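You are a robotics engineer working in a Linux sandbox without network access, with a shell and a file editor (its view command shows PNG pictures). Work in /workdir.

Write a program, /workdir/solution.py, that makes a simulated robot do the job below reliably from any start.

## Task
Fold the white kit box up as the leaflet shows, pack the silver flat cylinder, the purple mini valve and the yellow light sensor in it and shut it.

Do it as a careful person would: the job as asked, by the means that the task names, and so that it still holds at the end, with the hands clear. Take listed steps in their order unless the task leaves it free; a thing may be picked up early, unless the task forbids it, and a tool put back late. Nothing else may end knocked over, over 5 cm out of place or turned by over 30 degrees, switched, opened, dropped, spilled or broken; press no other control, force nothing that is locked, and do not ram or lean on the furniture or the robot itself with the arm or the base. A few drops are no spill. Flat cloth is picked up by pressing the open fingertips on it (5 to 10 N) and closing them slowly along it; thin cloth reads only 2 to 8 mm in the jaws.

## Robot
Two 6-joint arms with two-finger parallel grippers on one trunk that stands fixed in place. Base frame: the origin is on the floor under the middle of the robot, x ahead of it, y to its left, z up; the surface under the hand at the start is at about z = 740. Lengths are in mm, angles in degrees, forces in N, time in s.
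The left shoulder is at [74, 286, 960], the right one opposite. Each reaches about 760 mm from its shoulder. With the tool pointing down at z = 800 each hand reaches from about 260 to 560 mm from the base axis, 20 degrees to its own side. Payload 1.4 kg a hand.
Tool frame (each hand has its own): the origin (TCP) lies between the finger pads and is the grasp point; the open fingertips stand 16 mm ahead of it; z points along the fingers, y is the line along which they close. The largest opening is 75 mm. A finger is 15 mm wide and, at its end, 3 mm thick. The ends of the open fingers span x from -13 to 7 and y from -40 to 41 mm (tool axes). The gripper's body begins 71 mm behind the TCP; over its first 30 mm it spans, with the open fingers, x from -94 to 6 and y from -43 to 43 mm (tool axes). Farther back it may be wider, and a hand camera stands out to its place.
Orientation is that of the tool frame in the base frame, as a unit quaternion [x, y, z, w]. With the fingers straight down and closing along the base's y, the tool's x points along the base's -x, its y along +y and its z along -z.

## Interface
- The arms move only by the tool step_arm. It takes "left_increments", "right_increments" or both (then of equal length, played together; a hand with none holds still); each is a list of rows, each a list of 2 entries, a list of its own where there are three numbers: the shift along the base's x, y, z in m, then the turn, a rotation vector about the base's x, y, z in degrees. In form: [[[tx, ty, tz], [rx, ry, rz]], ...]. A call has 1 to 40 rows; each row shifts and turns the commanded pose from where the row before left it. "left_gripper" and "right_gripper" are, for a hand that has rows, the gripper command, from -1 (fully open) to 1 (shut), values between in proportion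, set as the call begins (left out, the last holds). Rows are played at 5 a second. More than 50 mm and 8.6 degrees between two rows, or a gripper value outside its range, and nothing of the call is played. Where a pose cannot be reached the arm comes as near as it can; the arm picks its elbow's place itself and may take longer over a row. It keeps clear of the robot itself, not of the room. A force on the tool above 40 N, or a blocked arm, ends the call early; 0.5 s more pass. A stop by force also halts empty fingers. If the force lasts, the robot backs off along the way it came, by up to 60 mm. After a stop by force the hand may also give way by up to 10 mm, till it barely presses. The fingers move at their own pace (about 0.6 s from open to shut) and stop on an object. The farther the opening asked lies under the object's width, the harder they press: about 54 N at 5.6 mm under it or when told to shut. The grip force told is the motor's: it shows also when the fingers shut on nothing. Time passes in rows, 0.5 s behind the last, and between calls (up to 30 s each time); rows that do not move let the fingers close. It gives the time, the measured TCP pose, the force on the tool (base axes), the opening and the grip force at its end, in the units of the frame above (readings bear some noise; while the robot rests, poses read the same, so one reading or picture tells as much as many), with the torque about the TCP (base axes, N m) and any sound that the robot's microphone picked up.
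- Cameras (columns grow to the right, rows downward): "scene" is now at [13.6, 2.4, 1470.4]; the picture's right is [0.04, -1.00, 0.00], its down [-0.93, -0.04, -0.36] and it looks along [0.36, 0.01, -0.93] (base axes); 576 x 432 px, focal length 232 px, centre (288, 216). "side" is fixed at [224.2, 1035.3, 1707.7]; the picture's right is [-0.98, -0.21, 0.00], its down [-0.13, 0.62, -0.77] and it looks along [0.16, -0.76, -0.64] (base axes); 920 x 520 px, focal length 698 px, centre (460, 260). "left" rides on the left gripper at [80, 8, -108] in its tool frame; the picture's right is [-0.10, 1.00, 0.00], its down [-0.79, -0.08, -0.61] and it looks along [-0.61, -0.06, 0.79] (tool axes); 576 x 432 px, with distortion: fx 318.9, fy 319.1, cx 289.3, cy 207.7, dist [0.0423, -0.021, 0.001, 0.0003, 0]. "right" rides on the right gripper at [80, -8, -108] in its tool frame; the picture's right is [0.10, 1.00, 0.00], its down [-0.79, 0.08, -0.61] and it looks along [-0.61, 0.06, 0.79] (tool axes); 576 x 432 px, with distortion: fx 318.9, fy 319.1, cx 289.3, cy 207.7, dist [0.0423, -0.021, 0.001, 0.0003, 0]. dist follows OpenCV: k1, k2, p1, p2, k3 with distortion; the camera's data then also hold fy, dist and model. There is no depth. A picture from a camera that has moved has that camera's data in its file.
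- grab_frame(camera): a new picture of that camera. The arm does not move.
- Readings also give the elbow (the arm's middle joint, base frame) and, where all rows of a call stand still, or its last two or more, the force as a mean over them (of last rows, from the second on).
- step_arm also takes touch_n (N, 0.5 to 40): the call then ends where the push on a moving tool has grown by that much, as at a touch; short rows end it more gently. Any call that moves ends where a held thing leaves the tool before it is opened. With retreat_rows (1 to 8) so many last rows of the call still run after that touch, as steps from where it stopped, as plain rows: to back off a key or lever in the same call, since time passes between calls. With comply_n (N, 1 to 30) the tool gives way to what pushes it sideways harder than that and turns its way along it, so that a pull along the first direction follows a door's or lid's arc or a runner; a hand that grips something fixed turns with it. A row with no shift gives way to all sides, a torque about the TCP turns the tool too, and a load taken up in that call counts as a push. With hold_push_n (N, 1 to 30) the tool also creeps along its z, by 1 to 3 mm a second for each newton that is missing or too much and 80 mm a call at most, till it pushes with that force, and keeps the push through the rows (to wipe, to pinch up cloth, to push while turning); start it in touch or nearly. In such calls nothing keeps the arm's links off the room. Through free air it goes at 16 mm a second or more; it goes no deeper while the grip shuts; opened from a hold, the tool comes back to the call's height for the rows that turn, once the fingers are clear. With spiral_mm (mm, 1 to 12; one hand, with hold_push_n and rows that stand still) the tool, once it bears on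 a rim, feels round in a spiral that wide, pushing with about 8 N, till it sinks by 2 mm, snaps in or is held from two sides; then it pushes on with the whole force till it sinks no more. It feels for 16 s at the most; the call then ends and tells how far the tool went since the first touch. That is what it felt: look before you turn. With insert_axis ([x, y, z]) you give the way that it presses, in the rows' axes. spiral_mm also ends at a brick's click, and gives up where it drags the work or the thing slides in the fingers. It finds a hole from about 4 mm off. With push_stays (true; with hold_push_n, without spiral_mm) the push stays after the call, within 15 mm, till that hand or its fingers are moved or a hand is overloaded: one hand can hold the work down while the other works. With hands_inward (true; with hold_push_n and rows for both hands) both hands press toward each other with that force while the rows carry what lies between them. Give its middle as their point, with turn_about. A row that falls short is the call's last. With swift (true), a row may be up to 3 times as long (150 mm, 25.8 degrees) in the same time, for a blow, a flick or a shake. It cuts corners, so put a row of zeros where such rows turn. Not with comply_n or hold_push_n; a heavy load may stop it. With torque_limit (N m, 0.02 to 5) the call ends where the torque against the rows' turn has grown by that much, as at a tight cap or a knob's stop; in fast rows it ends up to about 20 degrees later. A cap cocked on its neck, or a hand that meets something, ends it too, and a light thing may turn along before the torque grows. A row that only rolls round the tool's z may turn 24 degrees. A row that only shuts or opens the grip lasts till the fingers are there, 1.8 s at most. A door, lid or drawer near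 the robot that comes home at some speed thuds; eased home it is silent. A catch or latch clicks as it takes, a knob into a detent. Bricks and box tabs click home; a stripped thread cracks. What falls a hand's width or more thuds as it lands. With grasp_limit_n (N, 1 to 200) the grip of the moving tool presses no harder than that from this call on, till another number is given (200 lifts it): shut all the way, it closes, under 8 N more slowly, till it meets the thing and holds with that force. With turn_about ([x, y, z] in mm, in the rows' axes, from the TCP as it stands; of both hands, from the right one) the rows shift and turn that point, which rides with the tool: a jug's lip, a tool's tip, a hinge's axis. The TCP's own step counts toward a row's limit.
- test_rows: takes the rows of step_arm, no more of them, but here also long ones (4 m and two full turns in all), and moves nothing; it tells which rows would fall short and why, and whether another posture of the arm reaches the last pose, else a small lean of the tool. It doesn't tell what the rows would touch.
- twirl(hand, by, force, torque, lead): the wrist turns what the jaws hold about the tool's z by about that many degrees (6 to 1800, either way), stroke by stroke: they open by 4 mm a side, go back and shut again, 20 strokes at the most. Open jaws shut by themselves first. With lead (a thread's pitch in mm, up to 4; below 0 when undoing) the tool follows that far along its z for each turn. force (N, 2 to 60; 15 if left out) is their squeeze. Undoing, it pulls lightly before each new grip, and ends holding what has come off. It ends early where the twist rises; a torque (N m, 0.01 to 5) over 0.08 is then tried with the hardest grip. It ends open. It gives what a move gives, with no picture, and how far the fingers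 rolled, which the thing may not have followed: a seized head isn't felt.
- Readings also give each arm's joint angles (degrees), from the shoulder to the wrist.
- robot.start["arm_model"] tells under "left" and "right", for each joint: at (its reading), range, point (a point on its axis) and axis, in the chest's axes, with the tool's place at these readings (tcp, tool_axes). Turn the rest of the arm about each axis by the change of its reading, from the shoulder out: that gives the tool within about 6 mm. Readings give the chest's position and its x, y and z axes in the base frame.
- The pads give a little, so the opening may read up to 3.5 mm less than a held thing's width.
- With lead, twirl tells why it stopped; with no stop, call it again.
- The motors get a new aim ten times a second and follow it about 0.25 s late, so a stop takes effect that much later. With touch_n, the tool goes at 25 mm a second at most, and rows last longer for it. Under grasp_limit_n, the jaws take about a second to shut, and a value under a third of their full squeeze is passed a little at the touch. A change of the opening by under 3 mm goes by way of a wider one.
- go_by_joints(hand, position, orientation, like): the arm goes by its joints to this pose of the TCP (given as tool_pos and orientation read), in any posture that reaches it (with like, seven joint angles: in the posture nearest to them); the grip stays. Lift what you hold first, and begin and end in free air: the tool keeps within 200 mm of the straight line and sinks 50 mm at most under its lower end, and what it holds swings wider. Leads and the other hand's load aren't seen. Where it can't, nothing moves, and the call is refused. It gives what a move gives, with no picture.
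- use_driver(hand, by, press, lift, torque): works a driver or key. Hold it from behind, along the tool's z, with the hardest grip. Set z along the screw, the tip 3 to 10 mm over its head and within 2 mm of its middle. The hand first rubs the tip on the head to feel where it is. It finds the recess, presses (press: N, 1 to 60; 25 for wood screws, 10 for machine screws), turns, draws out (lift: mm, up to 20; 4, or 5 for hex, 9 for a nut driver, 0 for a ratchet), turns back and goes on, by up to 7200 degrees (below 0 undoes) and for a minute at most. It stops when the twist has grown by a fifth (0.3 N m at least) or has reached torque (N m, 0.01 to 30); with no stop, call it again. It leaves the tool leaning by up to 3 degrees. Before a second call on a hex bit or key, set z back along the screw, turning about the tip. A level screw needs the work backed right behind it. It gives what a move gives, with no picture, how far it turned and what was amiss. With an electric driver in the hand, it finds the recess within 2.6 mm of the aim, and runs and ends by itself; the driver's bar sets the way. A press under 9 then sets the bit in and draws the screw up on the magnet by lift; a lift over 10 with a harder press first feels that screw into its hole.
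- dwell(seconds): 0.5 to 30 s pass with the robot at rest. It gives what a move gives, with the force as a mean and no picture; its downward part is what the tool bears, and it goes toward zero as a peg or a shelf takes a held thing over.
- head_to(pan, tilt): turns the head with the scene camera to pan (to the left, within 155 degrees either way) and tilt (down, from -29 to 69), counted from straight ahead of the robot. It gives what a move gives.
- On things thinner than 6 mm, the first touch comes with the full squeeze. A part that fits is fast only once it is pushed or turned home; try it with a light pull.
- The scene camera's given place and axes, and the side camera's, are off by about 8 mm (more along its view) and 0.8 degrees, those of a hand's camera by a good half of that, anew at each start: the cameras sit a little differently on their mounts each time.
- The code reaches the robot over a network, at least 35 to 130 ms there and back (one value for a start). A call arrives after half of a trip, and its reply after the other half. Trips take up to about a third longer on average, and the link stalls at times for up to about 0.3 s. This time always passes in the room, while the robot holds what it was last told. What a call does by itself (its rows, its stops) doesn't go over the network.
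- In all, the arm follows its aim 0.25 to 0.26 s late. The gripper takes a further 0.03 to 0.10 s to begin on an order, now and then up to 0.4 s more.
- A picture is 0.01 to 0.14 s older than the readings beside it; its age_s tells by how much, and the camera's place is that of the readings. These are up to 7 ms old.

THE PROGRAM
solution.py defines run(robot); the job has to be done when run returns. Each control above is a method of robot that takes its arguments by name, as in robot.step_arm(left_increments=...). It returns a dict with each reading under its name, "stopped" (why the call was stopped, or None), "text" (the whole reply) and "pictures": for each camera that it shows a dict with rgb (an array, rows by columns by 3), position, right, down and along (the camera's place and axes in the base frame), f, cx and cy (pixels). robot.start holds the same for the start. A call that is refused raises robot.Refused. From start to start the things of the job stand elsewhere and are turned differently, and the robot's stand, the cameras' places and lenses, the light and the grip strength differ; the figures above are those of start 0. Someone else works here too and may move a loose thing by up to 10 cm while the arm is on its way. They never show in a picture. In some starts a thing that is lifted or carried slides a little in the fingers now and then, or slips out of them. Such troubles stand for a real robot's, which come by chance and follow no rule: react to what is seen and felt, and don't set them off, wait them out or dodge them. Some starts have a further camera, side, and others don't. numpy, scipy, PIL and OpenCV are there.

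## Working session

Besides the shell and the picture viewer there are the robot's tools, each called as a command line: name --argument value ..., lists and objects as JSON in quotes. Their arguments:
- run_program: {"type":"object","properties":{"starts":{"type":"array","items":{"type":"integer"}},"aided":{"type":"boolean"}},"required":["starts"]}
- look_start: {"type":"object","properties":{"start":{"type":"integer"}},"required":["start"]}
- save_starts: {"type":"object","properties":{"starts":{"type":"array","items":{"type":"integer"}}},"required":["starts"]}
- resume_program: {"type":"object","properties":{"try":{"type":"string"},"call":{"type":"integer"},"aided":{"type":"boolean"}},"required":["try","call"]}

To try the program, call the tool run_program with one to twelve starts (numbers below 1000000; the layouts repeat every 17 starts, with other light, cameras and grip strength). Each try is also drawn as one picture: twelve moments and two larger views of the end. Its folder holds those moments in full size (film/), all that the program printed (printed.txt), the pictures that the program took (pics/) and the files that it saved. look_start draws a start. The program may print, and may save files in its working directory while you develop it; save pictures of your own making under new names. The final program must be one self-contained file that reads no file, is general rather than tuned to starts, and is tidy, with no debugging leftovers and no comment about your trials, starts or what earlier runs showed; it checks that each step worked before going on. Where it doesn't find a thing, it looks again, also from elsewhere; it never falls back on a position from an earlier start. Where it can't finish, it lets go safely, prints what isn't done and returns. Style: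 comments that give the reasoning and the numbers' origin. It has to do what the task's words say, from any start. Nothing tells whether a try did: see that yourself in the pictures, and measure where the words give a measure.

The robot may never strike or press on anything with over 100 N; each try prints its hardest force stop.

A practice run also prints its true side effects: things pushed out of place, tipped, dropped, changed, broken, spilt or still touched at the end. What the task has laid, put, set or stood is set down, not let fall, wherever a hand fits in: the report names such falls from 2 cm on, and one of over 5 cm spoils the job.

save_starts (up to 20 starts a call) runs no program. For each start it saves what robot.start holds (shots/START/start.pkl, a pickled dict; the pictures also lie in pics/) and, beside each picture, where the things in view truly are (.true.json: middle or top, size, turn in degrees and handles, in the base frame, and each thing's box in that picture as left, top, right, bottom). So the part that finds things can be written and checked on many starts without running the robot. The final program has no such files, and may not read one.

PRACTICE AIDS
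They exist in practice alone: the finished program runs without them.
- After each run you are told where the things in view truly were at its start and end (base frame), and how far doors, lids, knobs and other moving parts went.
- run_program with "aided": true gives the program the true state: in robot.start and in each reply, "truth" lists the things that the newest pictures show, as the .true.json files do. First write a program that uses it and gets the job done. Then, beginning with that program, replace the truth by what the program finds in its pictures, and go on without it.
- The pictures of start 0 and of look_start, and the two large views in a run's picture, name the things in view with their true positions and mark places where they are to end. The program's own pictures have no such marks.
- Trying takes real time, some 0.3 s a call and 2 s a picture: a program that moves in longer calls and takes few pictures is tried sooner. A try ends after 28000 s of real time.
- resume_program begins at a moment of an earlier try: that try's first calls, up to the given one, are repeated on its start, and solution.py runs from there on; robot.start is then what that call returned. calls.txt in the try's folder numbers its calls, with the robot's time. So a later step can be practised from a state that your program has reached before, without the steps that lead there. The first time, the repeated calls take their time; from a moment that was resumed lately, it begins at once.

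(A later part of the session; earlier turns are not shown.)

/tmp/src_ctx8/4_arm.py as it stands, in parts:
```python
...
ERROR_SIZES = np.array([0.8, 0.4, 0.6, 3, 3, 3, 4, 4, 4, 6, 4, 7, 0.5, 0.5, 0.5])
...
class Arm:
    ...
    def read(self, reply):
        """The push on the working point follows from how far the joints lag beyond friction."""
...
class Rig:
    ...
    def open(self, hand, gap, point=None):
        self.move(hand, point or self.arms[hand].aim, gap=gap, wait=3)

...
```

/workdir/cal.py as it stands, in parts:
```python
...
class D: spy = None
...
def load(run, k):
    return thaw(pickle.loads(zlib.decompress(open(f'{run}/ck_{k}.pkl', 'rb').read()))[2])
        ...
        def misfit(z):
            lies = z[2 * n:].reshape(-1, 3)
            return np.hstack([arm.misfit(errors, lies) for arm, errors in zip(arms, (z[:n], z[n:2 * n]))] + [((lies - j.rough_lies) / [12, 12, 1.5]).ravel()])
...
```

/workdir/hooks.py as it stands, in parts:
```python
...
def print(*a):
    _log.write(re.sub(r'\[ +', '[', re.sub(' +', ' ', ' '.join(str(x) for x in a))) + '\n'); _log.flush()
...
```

```bash
cd /workdir; ls runs/070_start87 runs/070_start87/film | head -60; for r in runs/070_*; do echo "$r $(awk '/^STEP 25/{on=1} on' $r/log.txt | grep -i 'feel_lid\|shut/pin\|PART' | grep -o 'r\[[-0-9 ]*\] e\|PART [a-z]* [a-z]* [a-z]* None' | tr '\n' ' ' | sed 's/PART [a-z]* [a-z]* //g' | cut -c1-230)"; done; awk -v a=19 -v b=22 '/^STEP/{on=($2>=a && $2<=b)} on' runs/070_start91/log.txt | cut -c1-170
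```

```text
runs/070_start87:
calls.txt
ck_0.pkl
ck_1.pkl
ck_10.pkl
ck_11.pkl
ck_12.pkl
ck_13.pkl
ck_14.pkl
ck_15.pkl
ck_16.pkl
ck_17.pkl
ck_18.pkl
ck_19.pkl
ck_2.pkl
ck_20.pkl
ck_21.pkl
ck_22.pkl
ck_23.pkl
ck_24.pkl
ck_25.pkl
ck_3.pkl
ck_4.pkl
ck_5.pkl
ck_6.pkl
ck_7.pkl
ck_8.pkl
ck_9.pkl
film
film.png
log.pkl
log.txt
pics
printed.txt
solution.py

runs/070_start87/film:
00_0s.png
01_57s.png
02_95s.png
03_164s.png
04_275s.png
05_415s.png
06_610s.png
07_762s.png
08_891s.png
09_991s.png
10_1139s.png
11_1267s.png
runs/070_start87 r[-44 -2 207] e r[-418 -372 232] e r[-58 -47 244] e r[-416 -375 231] e valve None sensor None r[0 -47 91] e r[-1 -48 65] e r[-2 -48 61] e r[4 -45 66] e r[-2 -46 62] e r[-7 -46 45] e r[-7 -45 45] e r[2 -45 243] e r[-416 -376 232] e
runs/070_start88 r[-45 0 203] e r[-413 -373 232] e r[-61 -48 241] e r[-411 -375 232] e valve None sensor None r[-5 -48 84] e r[-2 -48 62] e r[-1 -48 63] e r[-1 -47 63] e r[-1 -46 64] e r[-6 -46 45] e r[-5 -46 45] e r[2 -44 242] e r[-413 -376 231] 
runs/070_start89 r[-100 -50 243] e r[-426 -368 231] e valve None sensor None r[-1 -45 90] e r[-1 -45 64] e r[-4 -45 46] e r[-4 -45 45] e r[-39 -49 243] e r[-425 -367 232] e valve None sensor None 
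runs/070_start90 r[-44 -3 199] e r[-429 -363 229] e r[-80 -50 242] e r[-420 -368 229] e valve None sensor None r[1 -45 89] e r[0 -45 63] e r[-4 -46 46] e r[-4 -46 46] e r[-19 -47 241] e r[-422 -367 229] e valve None sensor None 
runs/070_start91 r[-45 0 191] e r[-421 -365 232] e r[-64 -55 240] e r[-415 -369 231] e valve None sensor None r[-8 -48 86] e r[-1 -47 64] e r[-1 -46 63] e r[2 -45 65] e r[1 -45 64] e r[-6 -46 45] e r[-6 -46 45] e r[0 -44 243] e r[-416 -370 231] e 
runs/070_start92 r[-44 -14 196] e r[-413 -371 230] e r[-18 -43 181] e r[-412 -374 228] e valve None sensor None r[2 -44 89] e r[1 -45 64] e r[-2 -45 46] e r[-2 -45 47] e r[-76 -56 242] e r[-412 -375 228] e valve None sensor None 
runs/070_start93 r[-44 -1 201] e r[-422 -369 230] e r[-101 -53 243] e r[-421 -371 232] e valve None sensor None r[-2 -43 89] e r[-1 -44 64] e r[-5 -45 46] e r[-4 -44 46] e r[-39 -48 241] e r[-421 -370 230] e valve None sensor None 
runs/070_start94 r[-1 0 204] e r[-430 -367 232] e r[-121 -57 245] e r[-428 -369 236] e valve None sensor None r[0 -43 92] e r[-2 -44 66] e r[-3 -45 61] e r[1 -45 68] e r[0 -45 68] e r[-4 -45 47] e r[-4 -45 46] e r[-40 -50 243] e r[-429 -369 232] e
runs/070_start95 r[-45 -14 200] e r[-422 -369 230] e r[-118 -55 242] e r[-419 -373 234] e valve None sensor None r[1 -47 89] e r[-1 -47 62] e r[-1 -47 61] e r[-1 -46 63] e r[0 -47 66] e r[-4 -47 45] e r[-4 -46 46] e r[-39 -51 241] e r[-420 -374 23
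runs/070_start96 r[-37 -48 180] e r[-416 -374 230] e valve None sensor None r[-1 -45 90] e r[-1 -46 65] e r[-1 -46 63] e r[0 -45 65] e r[-4 -45 46] e r[-4 -44 47] e r[-77 -55 244] e r[-415 -376 232] e valve None sensor None 
runs/070_start97 r[-44 -18 200] e r[-424 -367 230] e r[-98 -57 244] e r[-419 -370 230] e valve None sensor None r[2 -47 89] e r[2 -48 64] e r[-3 -47 59] e r[2 -46 66] e r[3 -46 68] e r[-3 -46 47] e r[-3 -46 46] e r[-36 -50 241] e r[-419 -369 231] 
runs/070_start98 r[-45 -16 196] e r[-424 -365 231] e r[-80 -53 243] e r[-427 -365 232] e valve None sensor None r[0 -43 90] e r[0 -44 64] e r[-4 -45 45] e r[-4 -44 45] e r[-19 -46 241] e r[-427 -365 230] e valve None sensor None 
STEP 19 fold_wing[1] call 393
 394 fold_wing/travel:2013 l[157 207 230] e[0 0 0] F[0 0 -1] g44 
 395 fold_wing:2014 l[118 201 155] e[-1 1 -1] F[0 -1 -1] g44 
 396 fold_wing:2016 l[119 187 135] e[0 1 0] F[0 -1 -1] g44 
 397 fold_wing:2017 l[119 188 133] e[0 2 -2] F[0 -1 -2] g2 box=(411,-104,16,1) wing+=0
 398 fold_wing:2018 l[61 175 142] e[2 1 -1] F[-1 1 2] g2 box=(411,-104,17,1) wing+=151
 400 fold_wing:2020 l[88 163 151] e[1 3 -3] F[-1 0 1] g2 box=(410,-104,17,1) wing+=91
 401 fold_wing:2021 l[88 162 151] e[1 2 -3] F[-1 0 1] g25 
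 402 fold_wing:2022 l[85 223 240] e[-2 0 -4] F[0 1 2] g25 back=40
 403 LOOK scene d [-0.2 -0.3 0.2] err [-2.6 -0.2 -0.6] back=42(40) flap=-18(-20) lid=11(None) wing+=62(None) 279/445 
FAILED 19 fold_wing[1]
STEP 19 fold_wing[1] call 403
 404 fold_wing/travel:2013 l[140 192 238] e[0 1 -3] F[0 0 1] g44 
 405 fold_wing:2014 l[101 187 165] e[-1 3 -2] F[0 -1 -3] g44 
 406 fold_wing:2015 l[102 184 167] e[0 0 -1] F[1 -1 -1] g44 
 407 fold_wing:2016 l[102 171 148] e[0 1 0] F[0 -1 -1] g44 
 408 fold_wing:2017 l[104 169 145] e[2 0 -3] F[-1 0 0] g2 wing+=63
 409 fold_wing:2018 l[56 180 137] e[-3 0 -2] F[-1 2 5] g2 inner=98 wing+=150
 411 fold_wing:2020 l[88 164 149] e[1 -2 -1] F[0 1 1] g2 box=(410,-103,16,1) wing+=91
 412 fold_wing:2021 l[86 165 149] e[-1 -2 -1] F[0 1 2] g25 
 413 fold_wing:2022 l[86 234 235] e[-1 0 -2] F[0 1 2] g25 
 414 LOOK scene d [0.3 1. 0. ] err [-2.3 -0.2 0.4] back=41(40) flap=-17(-21) lid=10(None) wing+=95(None) 289/444 
DONE 19 fold_wing[1]
STEP 20 fold_wing[-1] call 414
 415 fold_wing/travel:2013 l[-80 218 224] e[1 1 3] F[0 -1 -2] g44 
 416 fold_wing:2014 l[-119 212 145] e[0 2 -3] F[0 0 0] g44 
 417 fold_wing:2015 l[-119 209 151] e[0 0 3] F[1 -3 -4] g44 
 418 fold_wing:2015 l[-118 210 146] e[1 0 -2] F[-1 2 3] g44 
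 419 fold_wing:2015 l[-119 208 151] e[0 -1 3] F[0 1 1] g44 
 420 fold_wing:2016 l[-119 196 125] e[0 2 -3] F[0 1 1] g44 
 421 fold_wing:2017 l[-110 177 138] e[0 1 -4] F[-1 3 4] g2 box=(410,-103,17,1) wing-=43
 422 fold_wing:2018 l[-57 182 135] e[1 0 -3] F[0 0 1] g2 wing-=150 lid=11
 424 fold_wing:2020 l[-88 166 148] e[-1 -2 -1] F[0 1 2] g2 wing-=90 lid=9
 425 fold_wing:2021 l[-87 166 152] e[0 -3 3] F[1 -1 -2] g25 
 426 fold_wing:2022 l[-88 237 235] e[-1 0 0] F[0 2 2] g25 back=42
 427 LOOK scene d [-0.2 -0.3 0.6] err [-2.5 -0.4 0.1] back=43(42) flap=-17(-21) lid=8(None) wing-=91(None) 288/480 
DONE 20 fold_wing[-1]
STEP 21 fold_flap call 427
 428 fold_flap/travel:2037 l[-11 276 196] e[-1 0 1] F[-1 3 3] g44 
 429 fold_flap:2038 l[-13 260 180] e[-3 0 -4] F[0 1 1] g44 
 430 fold_flap:2039 l[-11 260 185] e[-1 -1 1] F[0 2 3] g44 
 431 fold_flap:2040 l[-12 230 161] e[-2 -1 -3] F[0 2 2] g44 
 432 fold_flap:2041 l[-12 230 161] e[-2 -1 -4] F[0 2 0] g2 flap=-17 lid=11
 433 fold_flap:2043 l[-10 262 83] e[0 -1 0] F[0 0 0] g2 flap=96 lid=13
 435 fold_flap:2046 l[-10 246 136] e[0 -1 1] F[0 0 0] g2 flap=52
 436 fold_flap:2047 l[-10 247 136] e[0 -1 1] F[0 0 -1] g30 
 437 fold_flap:2048 l[-11 248 179] e[-1 2 0] F[0 0 2] g30 back=23
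 438 fold_flap/park:2049 l[-10 248 217] e[0 1 2] F[0 0 1] g30 
 439 fold_flap/park:2049 l[-86 735 228] e[0 -2 -2] F[0 0 1] g75 
 440 LOOK scene d [-0.8 -0.4 -0.2] err [-3.3 -0.9 -0.1] back=26(23) flap=54(None) lid=9(12) 345/531 
DONE 21 fold_flap
STEP 22 pack['silver flat cylinder'] call 440
 441 pack/locate:1507 r[-2 -14 190] e[-1 1 -3] F[0 -1 1] g0 
 442 pack/locate:1507 r[-421 -363 230] e[1 2 0] F[0 0 1] g75 
 443 PART silver flat cylinder [230. 386. 243.] (227, 378, -116, 9)
 444 PART purple mini valve [460. -359. 165.] (459, -357, 172, 9)
 445 PART yellow light sensor [320. -373. 57.] (327, -366, 58, 9)
 446 pack/set_aside:1527 l[-9 539 55] e[-1 -1 0] F[2 2 3] g75 
 447 PART silver flat cylinder [230. 385. 243.] (227, 378, -116, 9)
 448 pack/set_aside:1527 l[-32 516 32] e[-5 -3 0] F[1 1 1] g60 
 449 pack/set_aside:1527 l[-26 519 32] e[1 0 0] F[1 0 1] g60 
 450 pack/set_aside:1527 l[-30 518 5] e[-2 -1 5] F[0 -1 -5] g60 
 451 pack/set_aside:1527 l[-25 520 10] e[2 1 1] F[0 0 0] g60 
 452 pack/set_aside:1527 l[-25 520 11] e[3 1 1] F[1 0 1] g36 cylinder=(228,377,-116,10)
 453 pack/set_aside:1527 l[-22 521 28] e[6 2 -2] F[0 0 1] g36 cylinder=(231,379,-116,26,'tilt',1)
 454 pack/set_aside:1527 l[-23 521 48] e[5 2 -2] F[0 0 1] g36 cylinder=(230,378,-116,47,'tilt',1)
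 455 pack/set_aside:1527 l[85 502 52] e[3 0 -3] F[0 0 1] g36 cylinder=(334,398,-159,51,'tilt',1)
 456 pack/set_aside:1527 l[81 501 30] e[-1 0 -3] F[1 0 2] g36 cylinder=(330,396,-159,29)
 457 pack/set_aside:1527 l[83 502 30] e[1 0 -2] F[1 0 2] g36 cylinder=(332,397,-160,29)
 458 pack/set_aside:1527 l[85 502 31] e[2 0 -1] F[0 0 2] g36 cylinder=(334,397,-160,31)
 459 pack/set_aside:1527 l[83 501 34] e[1 0 1] F[0 0 1] g36 cylinder=(332,397,-160,33)
 460 pack/set_aside:1527 l[85 502 10] e[3 0 6] F[-1 0 -5] g36 cylinder=(334,398,-160,10)
 461 pack/set_aside:1527 l[87 502 9] e[5 1 -1] F[1 0 3] g46 cylinder=(334,398,-160,9)
 462 pack/set_aside:1527 l[83 501 58] e[0 0 -2] F[2 0 3] g46 
FAILED 22 pack['silver flat cylinder']
STEP 22 pack['silver flat cylinder'] call 462
 463 pack/locate:1507 l[-78 494 193] e[0 1 0] F[0 0 0] g46 
 464 pack/locate:1507 l[-87 737 229] e[1 0 -1] F[0 0 0] g75 
 465 PART silver flat cylinder [339. 399. 201.] (334, 398, -160, 9)
 466 pack/pick:1530 l[70 499 54] e[-1 -1 -1] F[0 0 0] g75 
 467 PART silver flat cylinder [340. 401. 201.] (334, 398, -160, 9)
 468 pack/pick:1530 l[80 501 31] e[-2 -1 -1] F[0 0 1] g60 
 469 pack/pick:1530 l[85 501 32] e[2 -1 0] F[0 0 0] g60 
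 470 pack/pick:1530 l[82 502 32] e[-1 0 0] F[0 0 0] g60 
 471 pack/pick:1530 l[78 503 2] e[-5 0 2] F[1 0 -5] g60 
 472 pack/pick:1530 l[79 502 7] e[-3 -1 0] F[0 0 0] g60 
 473 pack/pick:1530 l[80 502 7] e[-3 -1 0] F[0 0 6] g36 cylinder=(334,397,-160,10)
 474 pack/pick:1530 l[81 502 27] e[-2 0 0] F[0 0 3] g36 cylinder=(335,398,-160,29,'tilt',1)
 475 pack/put:1536 l[80 500 191] e[-3 -2 -2] F[0 1 3] g36 cylinder=(334,398,-160,194)
 476 pack/put:1536 l[-2 2 54] e[-2 2 -3] F[0 1 3] g36 cylinder=(403,-95,106,59,'tilt',1)
 477 pack/put:1536 l[-3 7 20] e[-3 7 -15] F[0 0 4] g36 cylinder=(400,-92,106,24,'tilt',1)
 478 pack/put:1536 l[4 -4 38] e[4 -4 2] F[0 -1 -3] g36 cylinder=(409,-102,106,42,'tilt',2)
 479 pack/put:1536 l[-1 1 32] e[-1 1 -4] F[0 0 3] g36 cylinder=(404,-97,106,34,'tilt',1)
 480 pack/put:1536 l[2 -1 40] e[2 -1 5] F[0 0 1] g36 cylinder=(406,-99,106,43,'tilt',1)
 481 pack/put:1536 l[-1 3 7] e[-1 3 0] F[0 0 -2] g36 cylinder=(403,-96,106,12)
 482 pack/put:1536 l[0 3 5] e[0 3 -2] F[0 0 3] g46 
 483 pack/put:1536 l[2 -2 66] e[2 -2 6] F[0 -1 -5] g46 
 484 pack:1539 l[-7 18 84] e[1 0 -1] F[0 0 -1] g46 
 485 pack:1540 l[-8 20 81] e[0 2 -4] F[0 0 1] g74 
 486 PART silver flat cylinder [405.7 -104.9 105. ] (403, -96, 106, 12)
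DONE 22 pack['silver flat cylinder']
```

```bash
cd /workdir; cat > lastframes.py <<'EOF'
import sys,glob,cv2,numpy as np
runs=sorted(glob.glob(f'runs/{sys.argv[1]}_*'),key=lambda r:int(r.split('start')[1]))
tiles=[]
for r in runs:
    im=cv2.imread(r+'/film.png'); print(im.shape) if r==runs[0] else 0
    f=cv2.imread(sorted(glob.glob(r+'/film/*'))[-1]); print(f.shape) if r==runs[0] else 0
    tiles.append(f)
h,w=tiles[0].shape[:2]
out=[]
for r,t in zip(runs,tiles):
    t=cv2.resize(t,(480,int(480*t.shape[0]/t.shape[1])),interpolation=cv2.INTER_AREA); cv2.putText(t,r.split('start')[1],(5,25),0,.8,(0,0,255),2); out.append(t)
H=max(t.shape[0] for t in out); out=[np.pad(t,((0,H-t.shape[0]),(0,0),(0,0))) for t in out]
while len(out)%4: out.append(0*out[0])
cv2.imwrite('v/last.png',np.vstack([np.hstack(out[i:i+4]) for i in range(0,len(out),4)]))
EOF
python3 lastframes.py 070
```

```text
(1000, 1280, 3)
(400, 640, 3)
```

View /workdir/runs/070_start96/film.png

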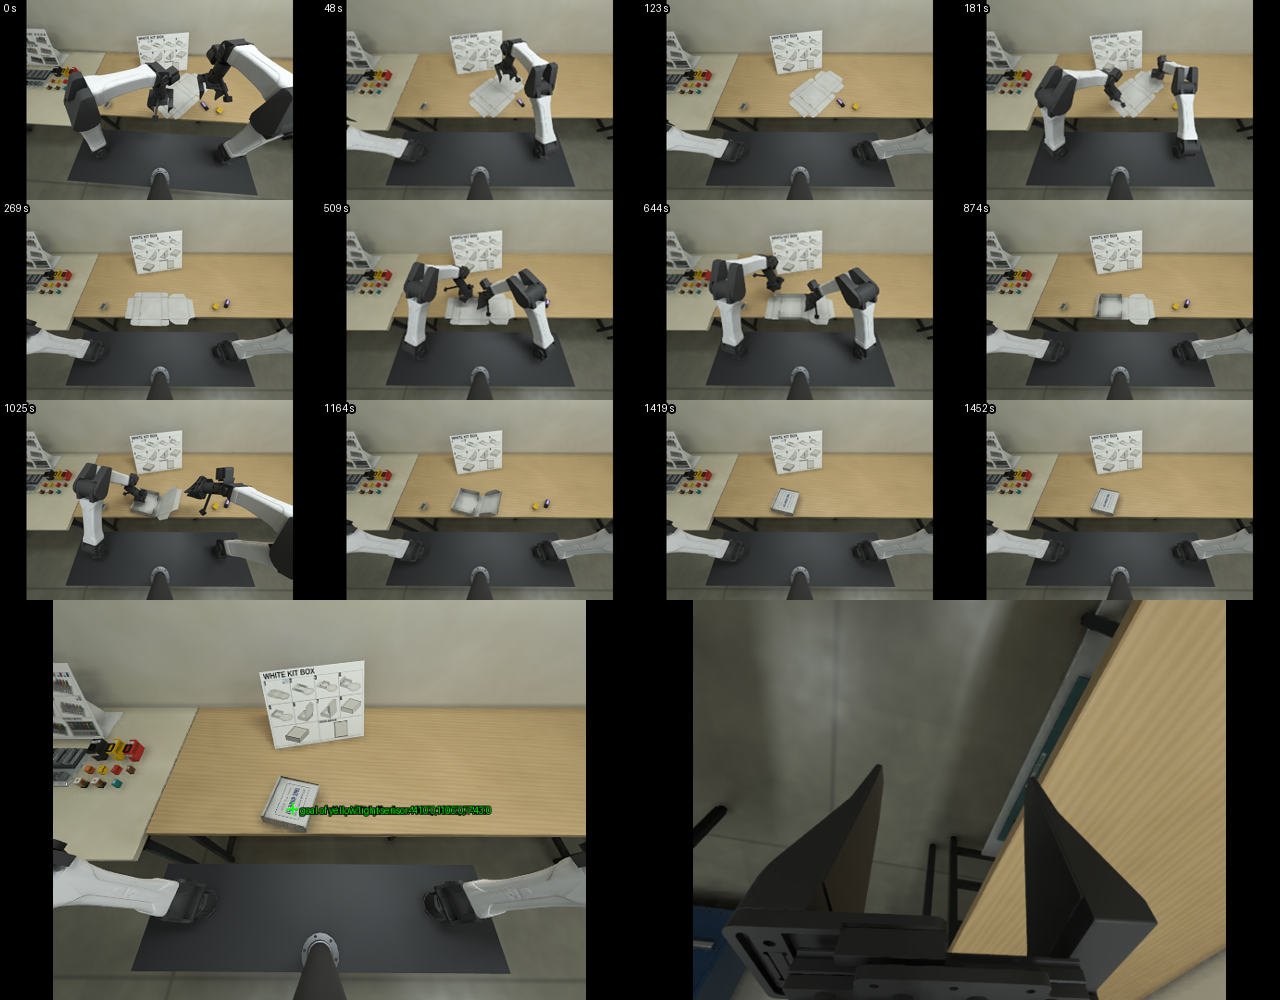

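```bash
cd /workdir; cat > lastframes.py <<'EOF'
import sys,glob,cv2,numpy as np
runs=sorted(glob.glob(f'runs/{sys.argv[1]}_*'),key=lambda r:int(r.split('start')[1]))
out=[]
for r in runs:
    f=cv2.imread(sorted(glob.glob(r+'/film/*'))[-1])
    t=cv2.resize(f[130:270,220:420],None,fx=2,fy=2,interpolation=cv2.INTER_CUBIC); cv2.putText(t,r.split('start')[1],(5,25),0,.8,(0,0,255),2); out.append(t)
while len(out)%4: out.append(0*out[0])
cv2.imwrite('v/last.png',np.vstack([np.hstack(out[i:i+4]) for i in range(0,len(out),4)]))
EOF
python3 lastframes.py 070; awk -v a=4 -v b=4 '/^STEP/{on=($2==1 || $2==4)} on' runs/070_start96/log.txt | grep -v travel | cut -c1-150 | head -50
```

```text
STEP 1 calibrate call 8
 10 SIGHT 274/274 chi 8 40 [479. 104.7 -44.8] 
 12 SIGHT 312/312 chi 933 46 [464.6 93.8 -54.3] 
 14 SIGHT 333/339 chi 3508 52 [456.4 92.8 -56.9] 
 15 calibrate/park:1194 r[-18 -47 123] e[-3 -3 -7] F[1 -1 4] g75 
 16 calibrate/park:1194 r[382 -659 228] e[11 -3 -2] F[0 0 1] g75 
 18 SIGHT 299/302 chi 3534 62 [456.9 96.2 -56.5] 
 20 SIGHT 258/262 chi 3580 68 [455.1 96.8 -56. ] 
 22 SIGHT 240/241 chi 3612 74 [454.5 95.4 -55.7] 
 24 SIGHT 274/284 chi 3620 80 [454.4 94.8 -55.6] 
 25 calibrate/park:1194 l[-593 -15 231] e[-1 -3 1] F[0 0 -1] g75 
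Beginning the step anew: the blank has moved.
STEP 1 calibrate call 27
 29 SIGHT 255/259 chi 3968 86 [467.5 116.4 -54.6] 
 31 SIGHT 308/312 chi 6764 92 [469.5 105.7 -49.2] 
 33 SIGHT 323/332 chi 8165 98 [474.2 105. -48.7] 
 35 SIGHT 306/310 chi 7362 104 [467.9 102.5 -48.6] 
 36 calibrate/park:1194 r[276 -721 230] e[4 -3 0] F[0 0 -1] g75 
 38 SIGHT 261/264 chi 9291 110 [485.4 109.2 -44.7] 
 40 SIGHT 297/306 chi 7625 116 [466.6 96.9 -47.8] 
 42 SIGHT 243/245 chi 7658 122 [466.3 96.4 -47.7] 
 44 SIGHT 297/309 chi 9659 128 [484.5 107.3 -44.2] 
 45 calibrate/park:1194 l[-597 72 231] e[-1 -3 1] F[0 0 0] g75 
DONE 1 calibrate
STEP 4 calibrate call 108
 110 SIGHT 365/372 chi 9390 134 [361.6 -68.6 1. ] 
 112 SIGHT 304/315 chi 9281 140 [360.8 -72.2 0.7] 
 114 SIGHT 290/301 chi 8868 146 [375.4 -67.1 0.3] 
 116 SIGHT 292/317 chi 9050 152 [372.4 -67.6 0.6] 
 118 SIGHT 250/256 chi 9048 158 [372.5 -67.5 0.7] 
 120 SIGHT 230/239 chi 9000 164 [371.5 -67.7 0.7] 
 122 SIGHT 202/202 chi 9011 170 [371.4 -67.8 0.7] 
 124 SIGHT 223/246 chi 9024 176 [371.4 -68.1 0.7] 
 125 calibrate/park:1194 r[-37 -95 128] e[0 -1 -2] F[1 0 2] g75 
 126 calibrate/park:1194 r[-271 -505 229] e[-2 0 -1] F[0 0 2] g75 
 128 SIGHT 335/340 chi 8976 182 [369.9 -69.1 0.7] 
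 130 SIGHT 325/334 chi 9053 188 [370.9 -68.5 0.8] 
 132 SIGHT 291/297 chi 9057 194 [371.1 -68.5 0.8] 
 134 SIGHT 319/347 chi 9064 200 [370.4 -67.8 0.8] 
 136 SIGHT 265/270 chi 9067 206 [370.3 -67.8 0.8] 
 138 SIGHT 263/280 chi 9086 212 [370.8 -67.8 0.8] 
 140 SIGHT 272/279 chi 9102 218 [371. -67.8 0.7] 
 142 SIGHT 281/291 chi 9126 224 [371.3 -67.6 0.7] 
 143 calibrate/park:1194 l[-38 239 131] e[-2 -1 1] F[0 0 0] g75 
 144 calibrate/park:1194 l[-257 645 231] e[-3 -2 1] F[1 0 1] g75 
DONE 4 calibrate
```

View /workdir/v/last.png

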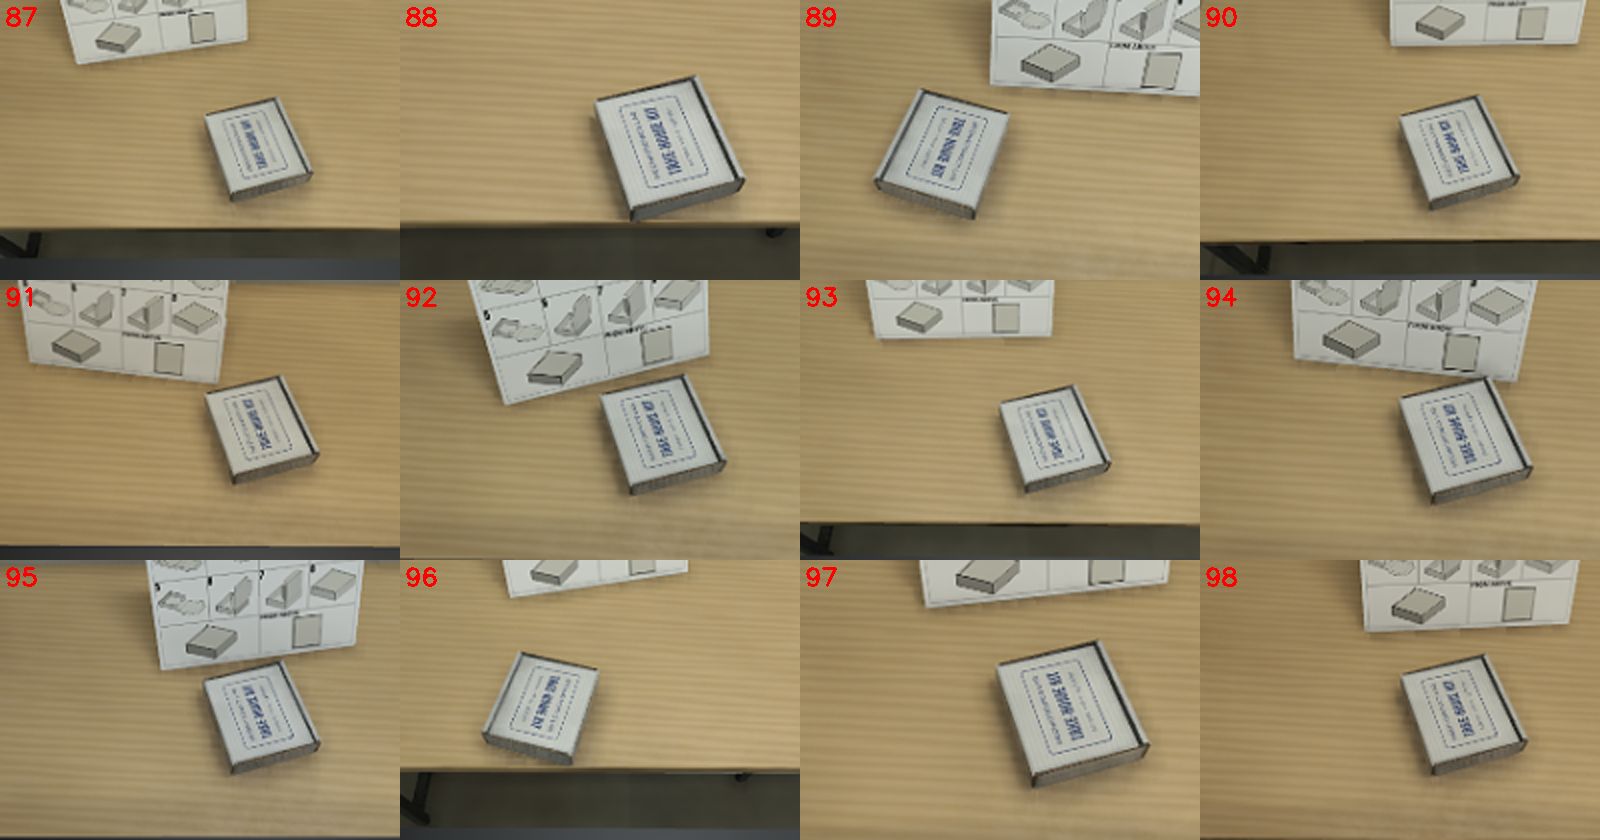

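```bash
cd /workdir; export OMP_NUM_THREADS=1; awk '/^STEP/{on=($2<=1)} on' runs/070_start96/log.txt | cut -c1-170 | head -24; cat > /tmp/t3.py <<'EOF'
exec(open('cal.py').read().split("if __name__")[0])
job=load('runs/070_start96',5)
print(job.lies, job.rough_lies)
for h,a in job.rig.arms.items():
    print(h,a.errors)
    m=a.misfit(a.errors,job.lies); n=len(ERROR_SIZES)
    for i,s in enumerate(a.sights): print('  ',s[0],s[1],m[n+6*i:n+6*i+6], s[2])
    print('  fingers',m[-4:])
for r in sorted(glob.glob('runs/06[5-9]*/log.txt')+glob.glob('runs/070*/log.txt')):
    c=re.findall(r'chi (\d+) (\d+)',open(r).read()); print(r[5:16],c[-1][0] if c else None,end='; ')
EOF
python3 /tmp/t3.py
```

```text
STEP 0 begin call 0
 1 begin/find_blank:2220 l[105 569 965] e[-4 -7 -5] F[1 1 6] g75 box=(479,-99,-136,1) cylinder=(380,427,-16,9) valve=(409,-312,-151,9) sensor=(374,-413,142,9) side+=0 fro
 2 begin/find_blank:2220 r[108 -575 965] e[-1 1 -5] F[0 0 2] g75 
DONE 0 begin
STEP 1 calibrate call 8
 9 calibrate/travel:1183 r[-5 -70 122] e[-1 -2 -3] F[0 1 0] g75 box=(479,99,-44,1) cylinder=(380,-427,-164,9) valve=(409,312,-29,9) sensor=(374,413,38,9) back_ear-=0
 10 SIGHT 274/274 chi 8 40 [479. 104.7 -44.8] 
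 11 calibrate/travel:1183 r[-39 -43 113] e[3 -4 -12] F[0 1 0] g75 
 12 SIGHT 312/312 chi 933 46 [464.6 93.8 -54.3] 
 13 calibrate/travel:1183 r[-12 -39 112] e[-2 -12 -19] F[1 -1 5] g75 
 14 SIGHT 333/339 chi 3508 52 [456.4 92.8 -56.9] 
 15 calibrate/park:1194 r[-18 -47 123] e[-3 -3 -7] F[1 -1 4] g75 
 16 calibrate/park:1194 r[382 -659 228] e[11 -3 -2] F[0 0 1] g75 
 17 calibrate/travel:1183 l[-36 86 146] e[3 -1 1] F[0 0 1] g75 wing-=0
 18 SIGHT 299/302 chi 3534 62 [456.9 96.2 -56.5] 
 19 calibrate/travel:1183 l[-44 114 145] e[3 2 1] F[0 0 0] g75 flap=0
 20 SIGHT 258/262 chi 3580 68 [455.1 96.8 -56. ] 
 21 calibrate/travel:1183 l[-10 69 138] e[-3 -1 -6] F[0 0 3] g75 
 22 SIGHT 240/241 chi 3612 74 [454.5 95.4 -55.7] 
 23 calibrate/travel:1183 l[-40 115 142] e[-2 -2 -5] F[0 0 1] g75 
 24 SIGHT 274/284 chi 3620 80 [454.4 94.8 -55.6] 
 25 calibrate/park:1194 l[-593 -15 231] e[-1 -3 1] F[0 0 -1] g75 
Beginning the step anew: the blank has moved.
STEP 1 calibrate call 27
[array([480.6, 103.4, -44. ]), array([480.7, 103.7, -44. ]), array([371.3, -67.6,   0.7])] [array([495.2, 103.8, -44.4]), array([495.5, 103.5, -44.3]), array([376. , -62.5,   0.5])]
left [-0.5  0.   0.5  1.7 -0.  -0.   9.7  1.6  0.6  7.1 -1.1 -2.6  0.4  0.5  0.3]
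   0 [15.9 50.3 51.  70.9 89.4  0.2] [ 1.4 -1.4 -0.6 -0.7  0.5 -1.7] [-123.8   33.6  258.8]
   0 [ 12.3  51.1  49.2  70.7  86.3 -26.5] [-0.6  1.7 -0.6 -0.1  1.3  2.1] [-144.5  109.3  257. ]
   0 [16.3 51.  50.7 70.1 95.8 46.5] [ 0.1 -0.4  2.2  1.  -0.  -0.2] [-44.1 -29.7 248.2]
   0 [ 15.4  47.6  56.6  67.   90.4 -49.7] [-0.9  1.9  1.8 -0.2 -0.2  0.8] [-132.1  142.8  260. ]
   1 [12.1 47.7 55.2 67.3 89.8  2.7] [ 1.1 -2.  -0.7 -0.5  0.2 -1.6] [-135.3   48.   257.1]
   1 [ 12.2  48.1  54.3  69.9  85.3 -35.3] [ 1.5 -1.5 -0.6 -1.6  0.6 -1.4] [-155.1  124.   258.5]
   1 [14.6 50.9 49.3 72.3 94.9 38.9] [ 0.  -1.6 -1.2 -0.9  1.3 -1. ] [-65.4 -13.9 259. ]
   1 [ 14.   46.5  58.6  66.1  90.3 -56.2] [-1.2  1.3  2.4  0.6 -0.4  1.1] [-135.1  162.4  260.7]
   2 [30.8 12.3 98.8 63.2 88.6 -9.7] [ 0.2 -0.2 -2.6 -1.1  0.5 -1.6] [-107.7  289.8  309. ]
   2 [ 18.7  26.8  97.8  47.8  71.  -70.7] [ 0.5  2.2 -0.6  0.3 -0.5  2.4] [ 70.5 352.6 197.8]
   2 [ 34.   -4.5 137.8  33.7  73.  -55.1] [-0.8 -0.6  0.3 -0.3  0.5 -0.9] [-97.2 347.2 188.9]
   2 [-10.9  24.8 124.8  40.1  46.6 -16. ] [-0.3  0.5 -0.   1.4 -0.   1.5] [-143.3  394.6  162.7]
   2 [-0.3 40.6 94.3 44.5 54.9 -0.9] [ 0.5 -1.6 -0.1  1.5 -0.5 -0.5] [-24.5 349.5 170.1]
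   2 [ 32.1  20.7 115.2  31.9  72.6  33.1] [ 0.8  0.5  0.5 -1.2 -0.9 -0.4] [-143.4  180.7  206.4]
   2 [ 46.8  15.8 116.9  21.1  90.  -58.5] [ 0.1  0.5  2.  -1.2 -0.1  0.4] [ -3.2 226.4 207.8]
   2 [ 27.7  28.7 106.7  48.4  89.8  -3.1] [ 0.5  2.3 -0.4 -0.1 -0.   2.8] [-98.6 282.5 204.1]
  fingers [ 1.3 -0.3 -2.3 -0.7]
right [ -0.5   0.3  -0.6  -5.2  -2.6  -1.1 -20.2  -1.    0.8   4.1   3.  -10.3   0.2  -0.5  -0.2]
   0 [42.7 47.1 63.4 46.8 88.7 -0.8] [-1.7 -1.5 -1.3 -2.3  0.5  0.8] [  -1.8 -187.1  206. ]
   0 [ 49.   69.5  22.5  77.6 106.8  38.4] [  0.1 -27.9 -44.  -55.7   1.9  -0.9] [-115.2 -139.7  221.8]
   0 [37.5 55.3 54.1 57.4 81.7 44.8] [ 5.7 22.4 22.5 21.6 -3.5 -1.7] [ -63.  -164.4  210. ]
   1 [ 37.   65.9  28.   68.7  81.7 -14.6] [-0.2  7.3  4.   2.5 -1.1  1.2] [  66.7 -168.3  206.9]
   1 [ 48.   58.6  44.6  58.9 106.   27.8] [-2.4 19.4 23.8 22.2 -1.   2.8] [ -87.  -162.3  186.4]
   1 [ 29.7  62.3  40.   62.6  66.2 -47. ] [ 4.   1.   0.6 -1.3  0.1 -3.6] [ 167.3 -151.3  174.7]
   1 [39.4 55.5 49.2 58.5 89.7 54. ] [-0.9 -2.2  0.4 -0.7  0.4  0.9] [ -79.7 -127.5  230. ]
   2 [ 29.3  20.   89.5  72.   91.  -10. ] [ 0.7  1.7 -0.8 -0.3  0.5  1.8] [-105.7 -138.8  314.7]
   2 [ 19.1  37.3  82.   60.8  74.2 -69.4] [ 1.2 -1.7 -0.4  1.  -0.  -1.8] [  78.  -201.1  207. ]
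   2 [ 31.2   6.1 128.4  41.6  75.5 -56.7] [-1.3 -0.  -0.  -0.5  0.1  0.9] [ -89.5 -194.9  196.7]
   2 [ -9.1  28.8 119.   47.5  48.3 -12.3] [-0.6 -2.3  0.4  1.1  0.6 -2.1] [-148.4 -252.8  168.1]
   2 [ 0.7 46.6 84.2 55.2 57.2  1.4] [-0.2  0.2 -0.2  0.1  1.3  0.4] [ -25.3 -207.6  176. ]
   2 [ 30.8  26.1 107.9  41.9  75.1  33.2] [-1.   0.8 -0.8 -1.1 -0.2  0.5] [-142.5  -34.5  215.1]
   2 [ 43.8  21.3 110.6  29.6  91.3 -60.2] [-1.1  0.3 -0.6 -0.7  0.4  1.4] [ -7.3 -84.  214.7]
   2 [26.7 34.9 97.8 58.6 92.8 -3.1] [ 0.6 -2.4 -0.1 -2.4  0.  -1.8] [ -98.8 -132.7  208.9]
  fingers [ 0.7  0.3 -0.7  0.3]
065_start26 128; 065_start28 361; 065_start29 168; 065_start30 161; 065_start32 157; 065_start35 146; 065_start36 169; 065_start37 195; 065_start42 137; 065_start44 153; 065_start48 222; 065_start50 171; 066_start51 154; 066_start52 140; 066_start53 191; 066_start54 209; 066_start55 184; 066_start56 249; 066_start57 173; 066_start58 144; 066_start59 130; 066_start60 136; 066_start61 167; 066_start62 273; 067_start63 143; 067_start64 156; 067_start65 202; 067_start66 150; 067_start67 166; 067_start68 160; 067_start69 149; 067_start70 181; 067_start71 188; 067_start72 195; 067_start73 243; 067_start74 168; 069_start77 132; 069_start79 458; 069_start83 145; 070_start87 176; 070_start88 205; 070_start89 187; 070_start90 273; 070_start91 152; 070_start92 139; 070_start93 147; 070_start94 117; 070_start95 158; 070_start96 9126; 070_start97 152; 070_start98 164; 
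```

```bash
cd /workdir; export OMP_NUM_THREADS=1; head -20 runs/070_start96/calls.txt | cut -c1-250; ls runs/070_start96/pics | head -20; cat runs/070_start96/pics/$(ls runs/070_start96/pics | grep json | sed -n 4p); cat > /tmp/t4.py <<'EOF'
exec(open('cal.py').read().split("if __name__")[0])
L=pickle.load(open('runs/070_start96/log.pkl','rb'))
T=[]
for e in L[:16]:
    print(e['n'],e['cam'],{k:(np.round(v,3) if k!='rgb' else 0) for k,v in e['pic'].items() if k in('position','along','age_s')})
    if e['cam']=='right' and len(T)<6: T.append(cv2.imdecode(e['pic']['rgb'],-1)[...,::-1])
cv2.imwrite('v/a.png',np.vstack([np.hstack(T[:3]),np.hstack(T[3:6])]))
EOF
python3 /tmp/t4.py
```

```text
1 7.7 s step_arm
2 13.7 s step_arm
3 14.9 s head_to
4 16.0 s dwell
5 16.1 s grab_frame
6 17.5 s head_to
7 18.6 s dwell
8 18.7 s grab_frame
9 26.5 s step_arm
10 26.6 s grab_frame
11 30.0 s step_arm
12 30.1 s grab_frame
13 32.9 s step_arm
14 33.0 s grab_frame
15 34.9 s step_arm
16 41.7 s step_arm
17 47.8 s step_arm
18 47.9 s grab_frame
19 50.7 s step_arm
20 50.8 s grab_frame
000_left.json
000_left.png
000_right.json
000_right.png
000_scene.json
000_scene.png
000_side.json
000_side.png
007_scene.json
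007_scene.png
010_scene.json
010_scene.png
013_left.json
013_left.png
015_left.json
015_left.png
018_left.json
018_left.png
024_right.json
024_right.png
{"position": [439.2, -811.1, 1518.2], "right": [0.9971, 0.0762, 0.0], "down": [0.0513, -0.6713, -0.7394], "along": [-0.0563, 0.7372, -0.6733], "f": 523.0, "cx": 460.0, "cy": 260.0, "age_s": 0.034}5 scene {'position': array([  25.8,    0.1, 1480.4]), 'along': array([ 0.5,  0. , -0.9]), 'age_s': np.float64(0.044)}
8 scene {'position': array([  25.8,   -0.1, 1480.4]), 'along': array([ 0.5, -0. , -0.9]), 'age_s': np.float64(0.019)}
10 right {'position': array([362.4, -31.7, 943.5]), 'along': array([ 0.6,  0.7, -0.5]), 'age_s': np.float64(0.025)}
12 right {'position': array([312.7,  67.8, 940.8]), 'along': array([ 0.8,  0.1, -0.5]), 'age_s': np.float64(0.05)}
14 right {'position': array([344.5,  31.2, 951.5]), 'along': array([ 0.7,  0.2, -0.7]), 'age_s': np.float64(0.028)}
18 left {'position': array([420.3, 205.2, 994.3]), 'along': array([ 0.7, -0.3, -0.7]), 'age_s': np.float64(0.038)}
20 left {'position': array([458. , 273.3, 993.4]), 'along': array([ 0.6, -0.5, -0.7]), 'age_s': np.float64(0.036)}
22 left {'position': array([431.2, 110.5, 987.2]), 'along': array([ 0.7,  0.3, -0.7]), 'age_s': np.float64(0.021)}
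24 left {'position': array([487.6, 286.9, 998.1]), 'along': array([ 0.3, -0.6, -0.7]), 'age_s': np.float64(0.045)}
26 scene {'position': array([  25.8,   -0.1, 1480.4]), 'along': array([ 0.5, -0. , -0.9]), 'age_s': np.float64(0.018)}
27 scene {'position': array([  25.8,   -0.1, 1480.4]), 'along': array([ 0.5, -0. , -0.9]), 'age_s': np.float64(0.014)}
29 right {'position': array([429. , -58.3, 947.7]), 'along': array([ 0.4,  0.7, -0.5]), 'age_s': np.float64(0.02)}
31 right {'position': array([328.4,  46.8, 931.7]), 'along': array([ 0.8,  0.3, -0.5]), 'age_s': np.float64(0.042)}
33 right {'position': array([ 505.2, -119. ,  912. ]), 'along': array([ 0.1,  0.9, -0.4]), 'age_s': np.float64(0.05)}
35 right {'position': array([350.4,  62.5, 960.4]), 'along': array([ 0.8,  0.1, -0.6]), 'age_s': np.float64(0.02)}
38 left {'position': array([422.2, 224.6, 992.7]), 'along': array([ 0.7, -0.2, -0.7]), 'age_s': np.float64(0.03)}
```

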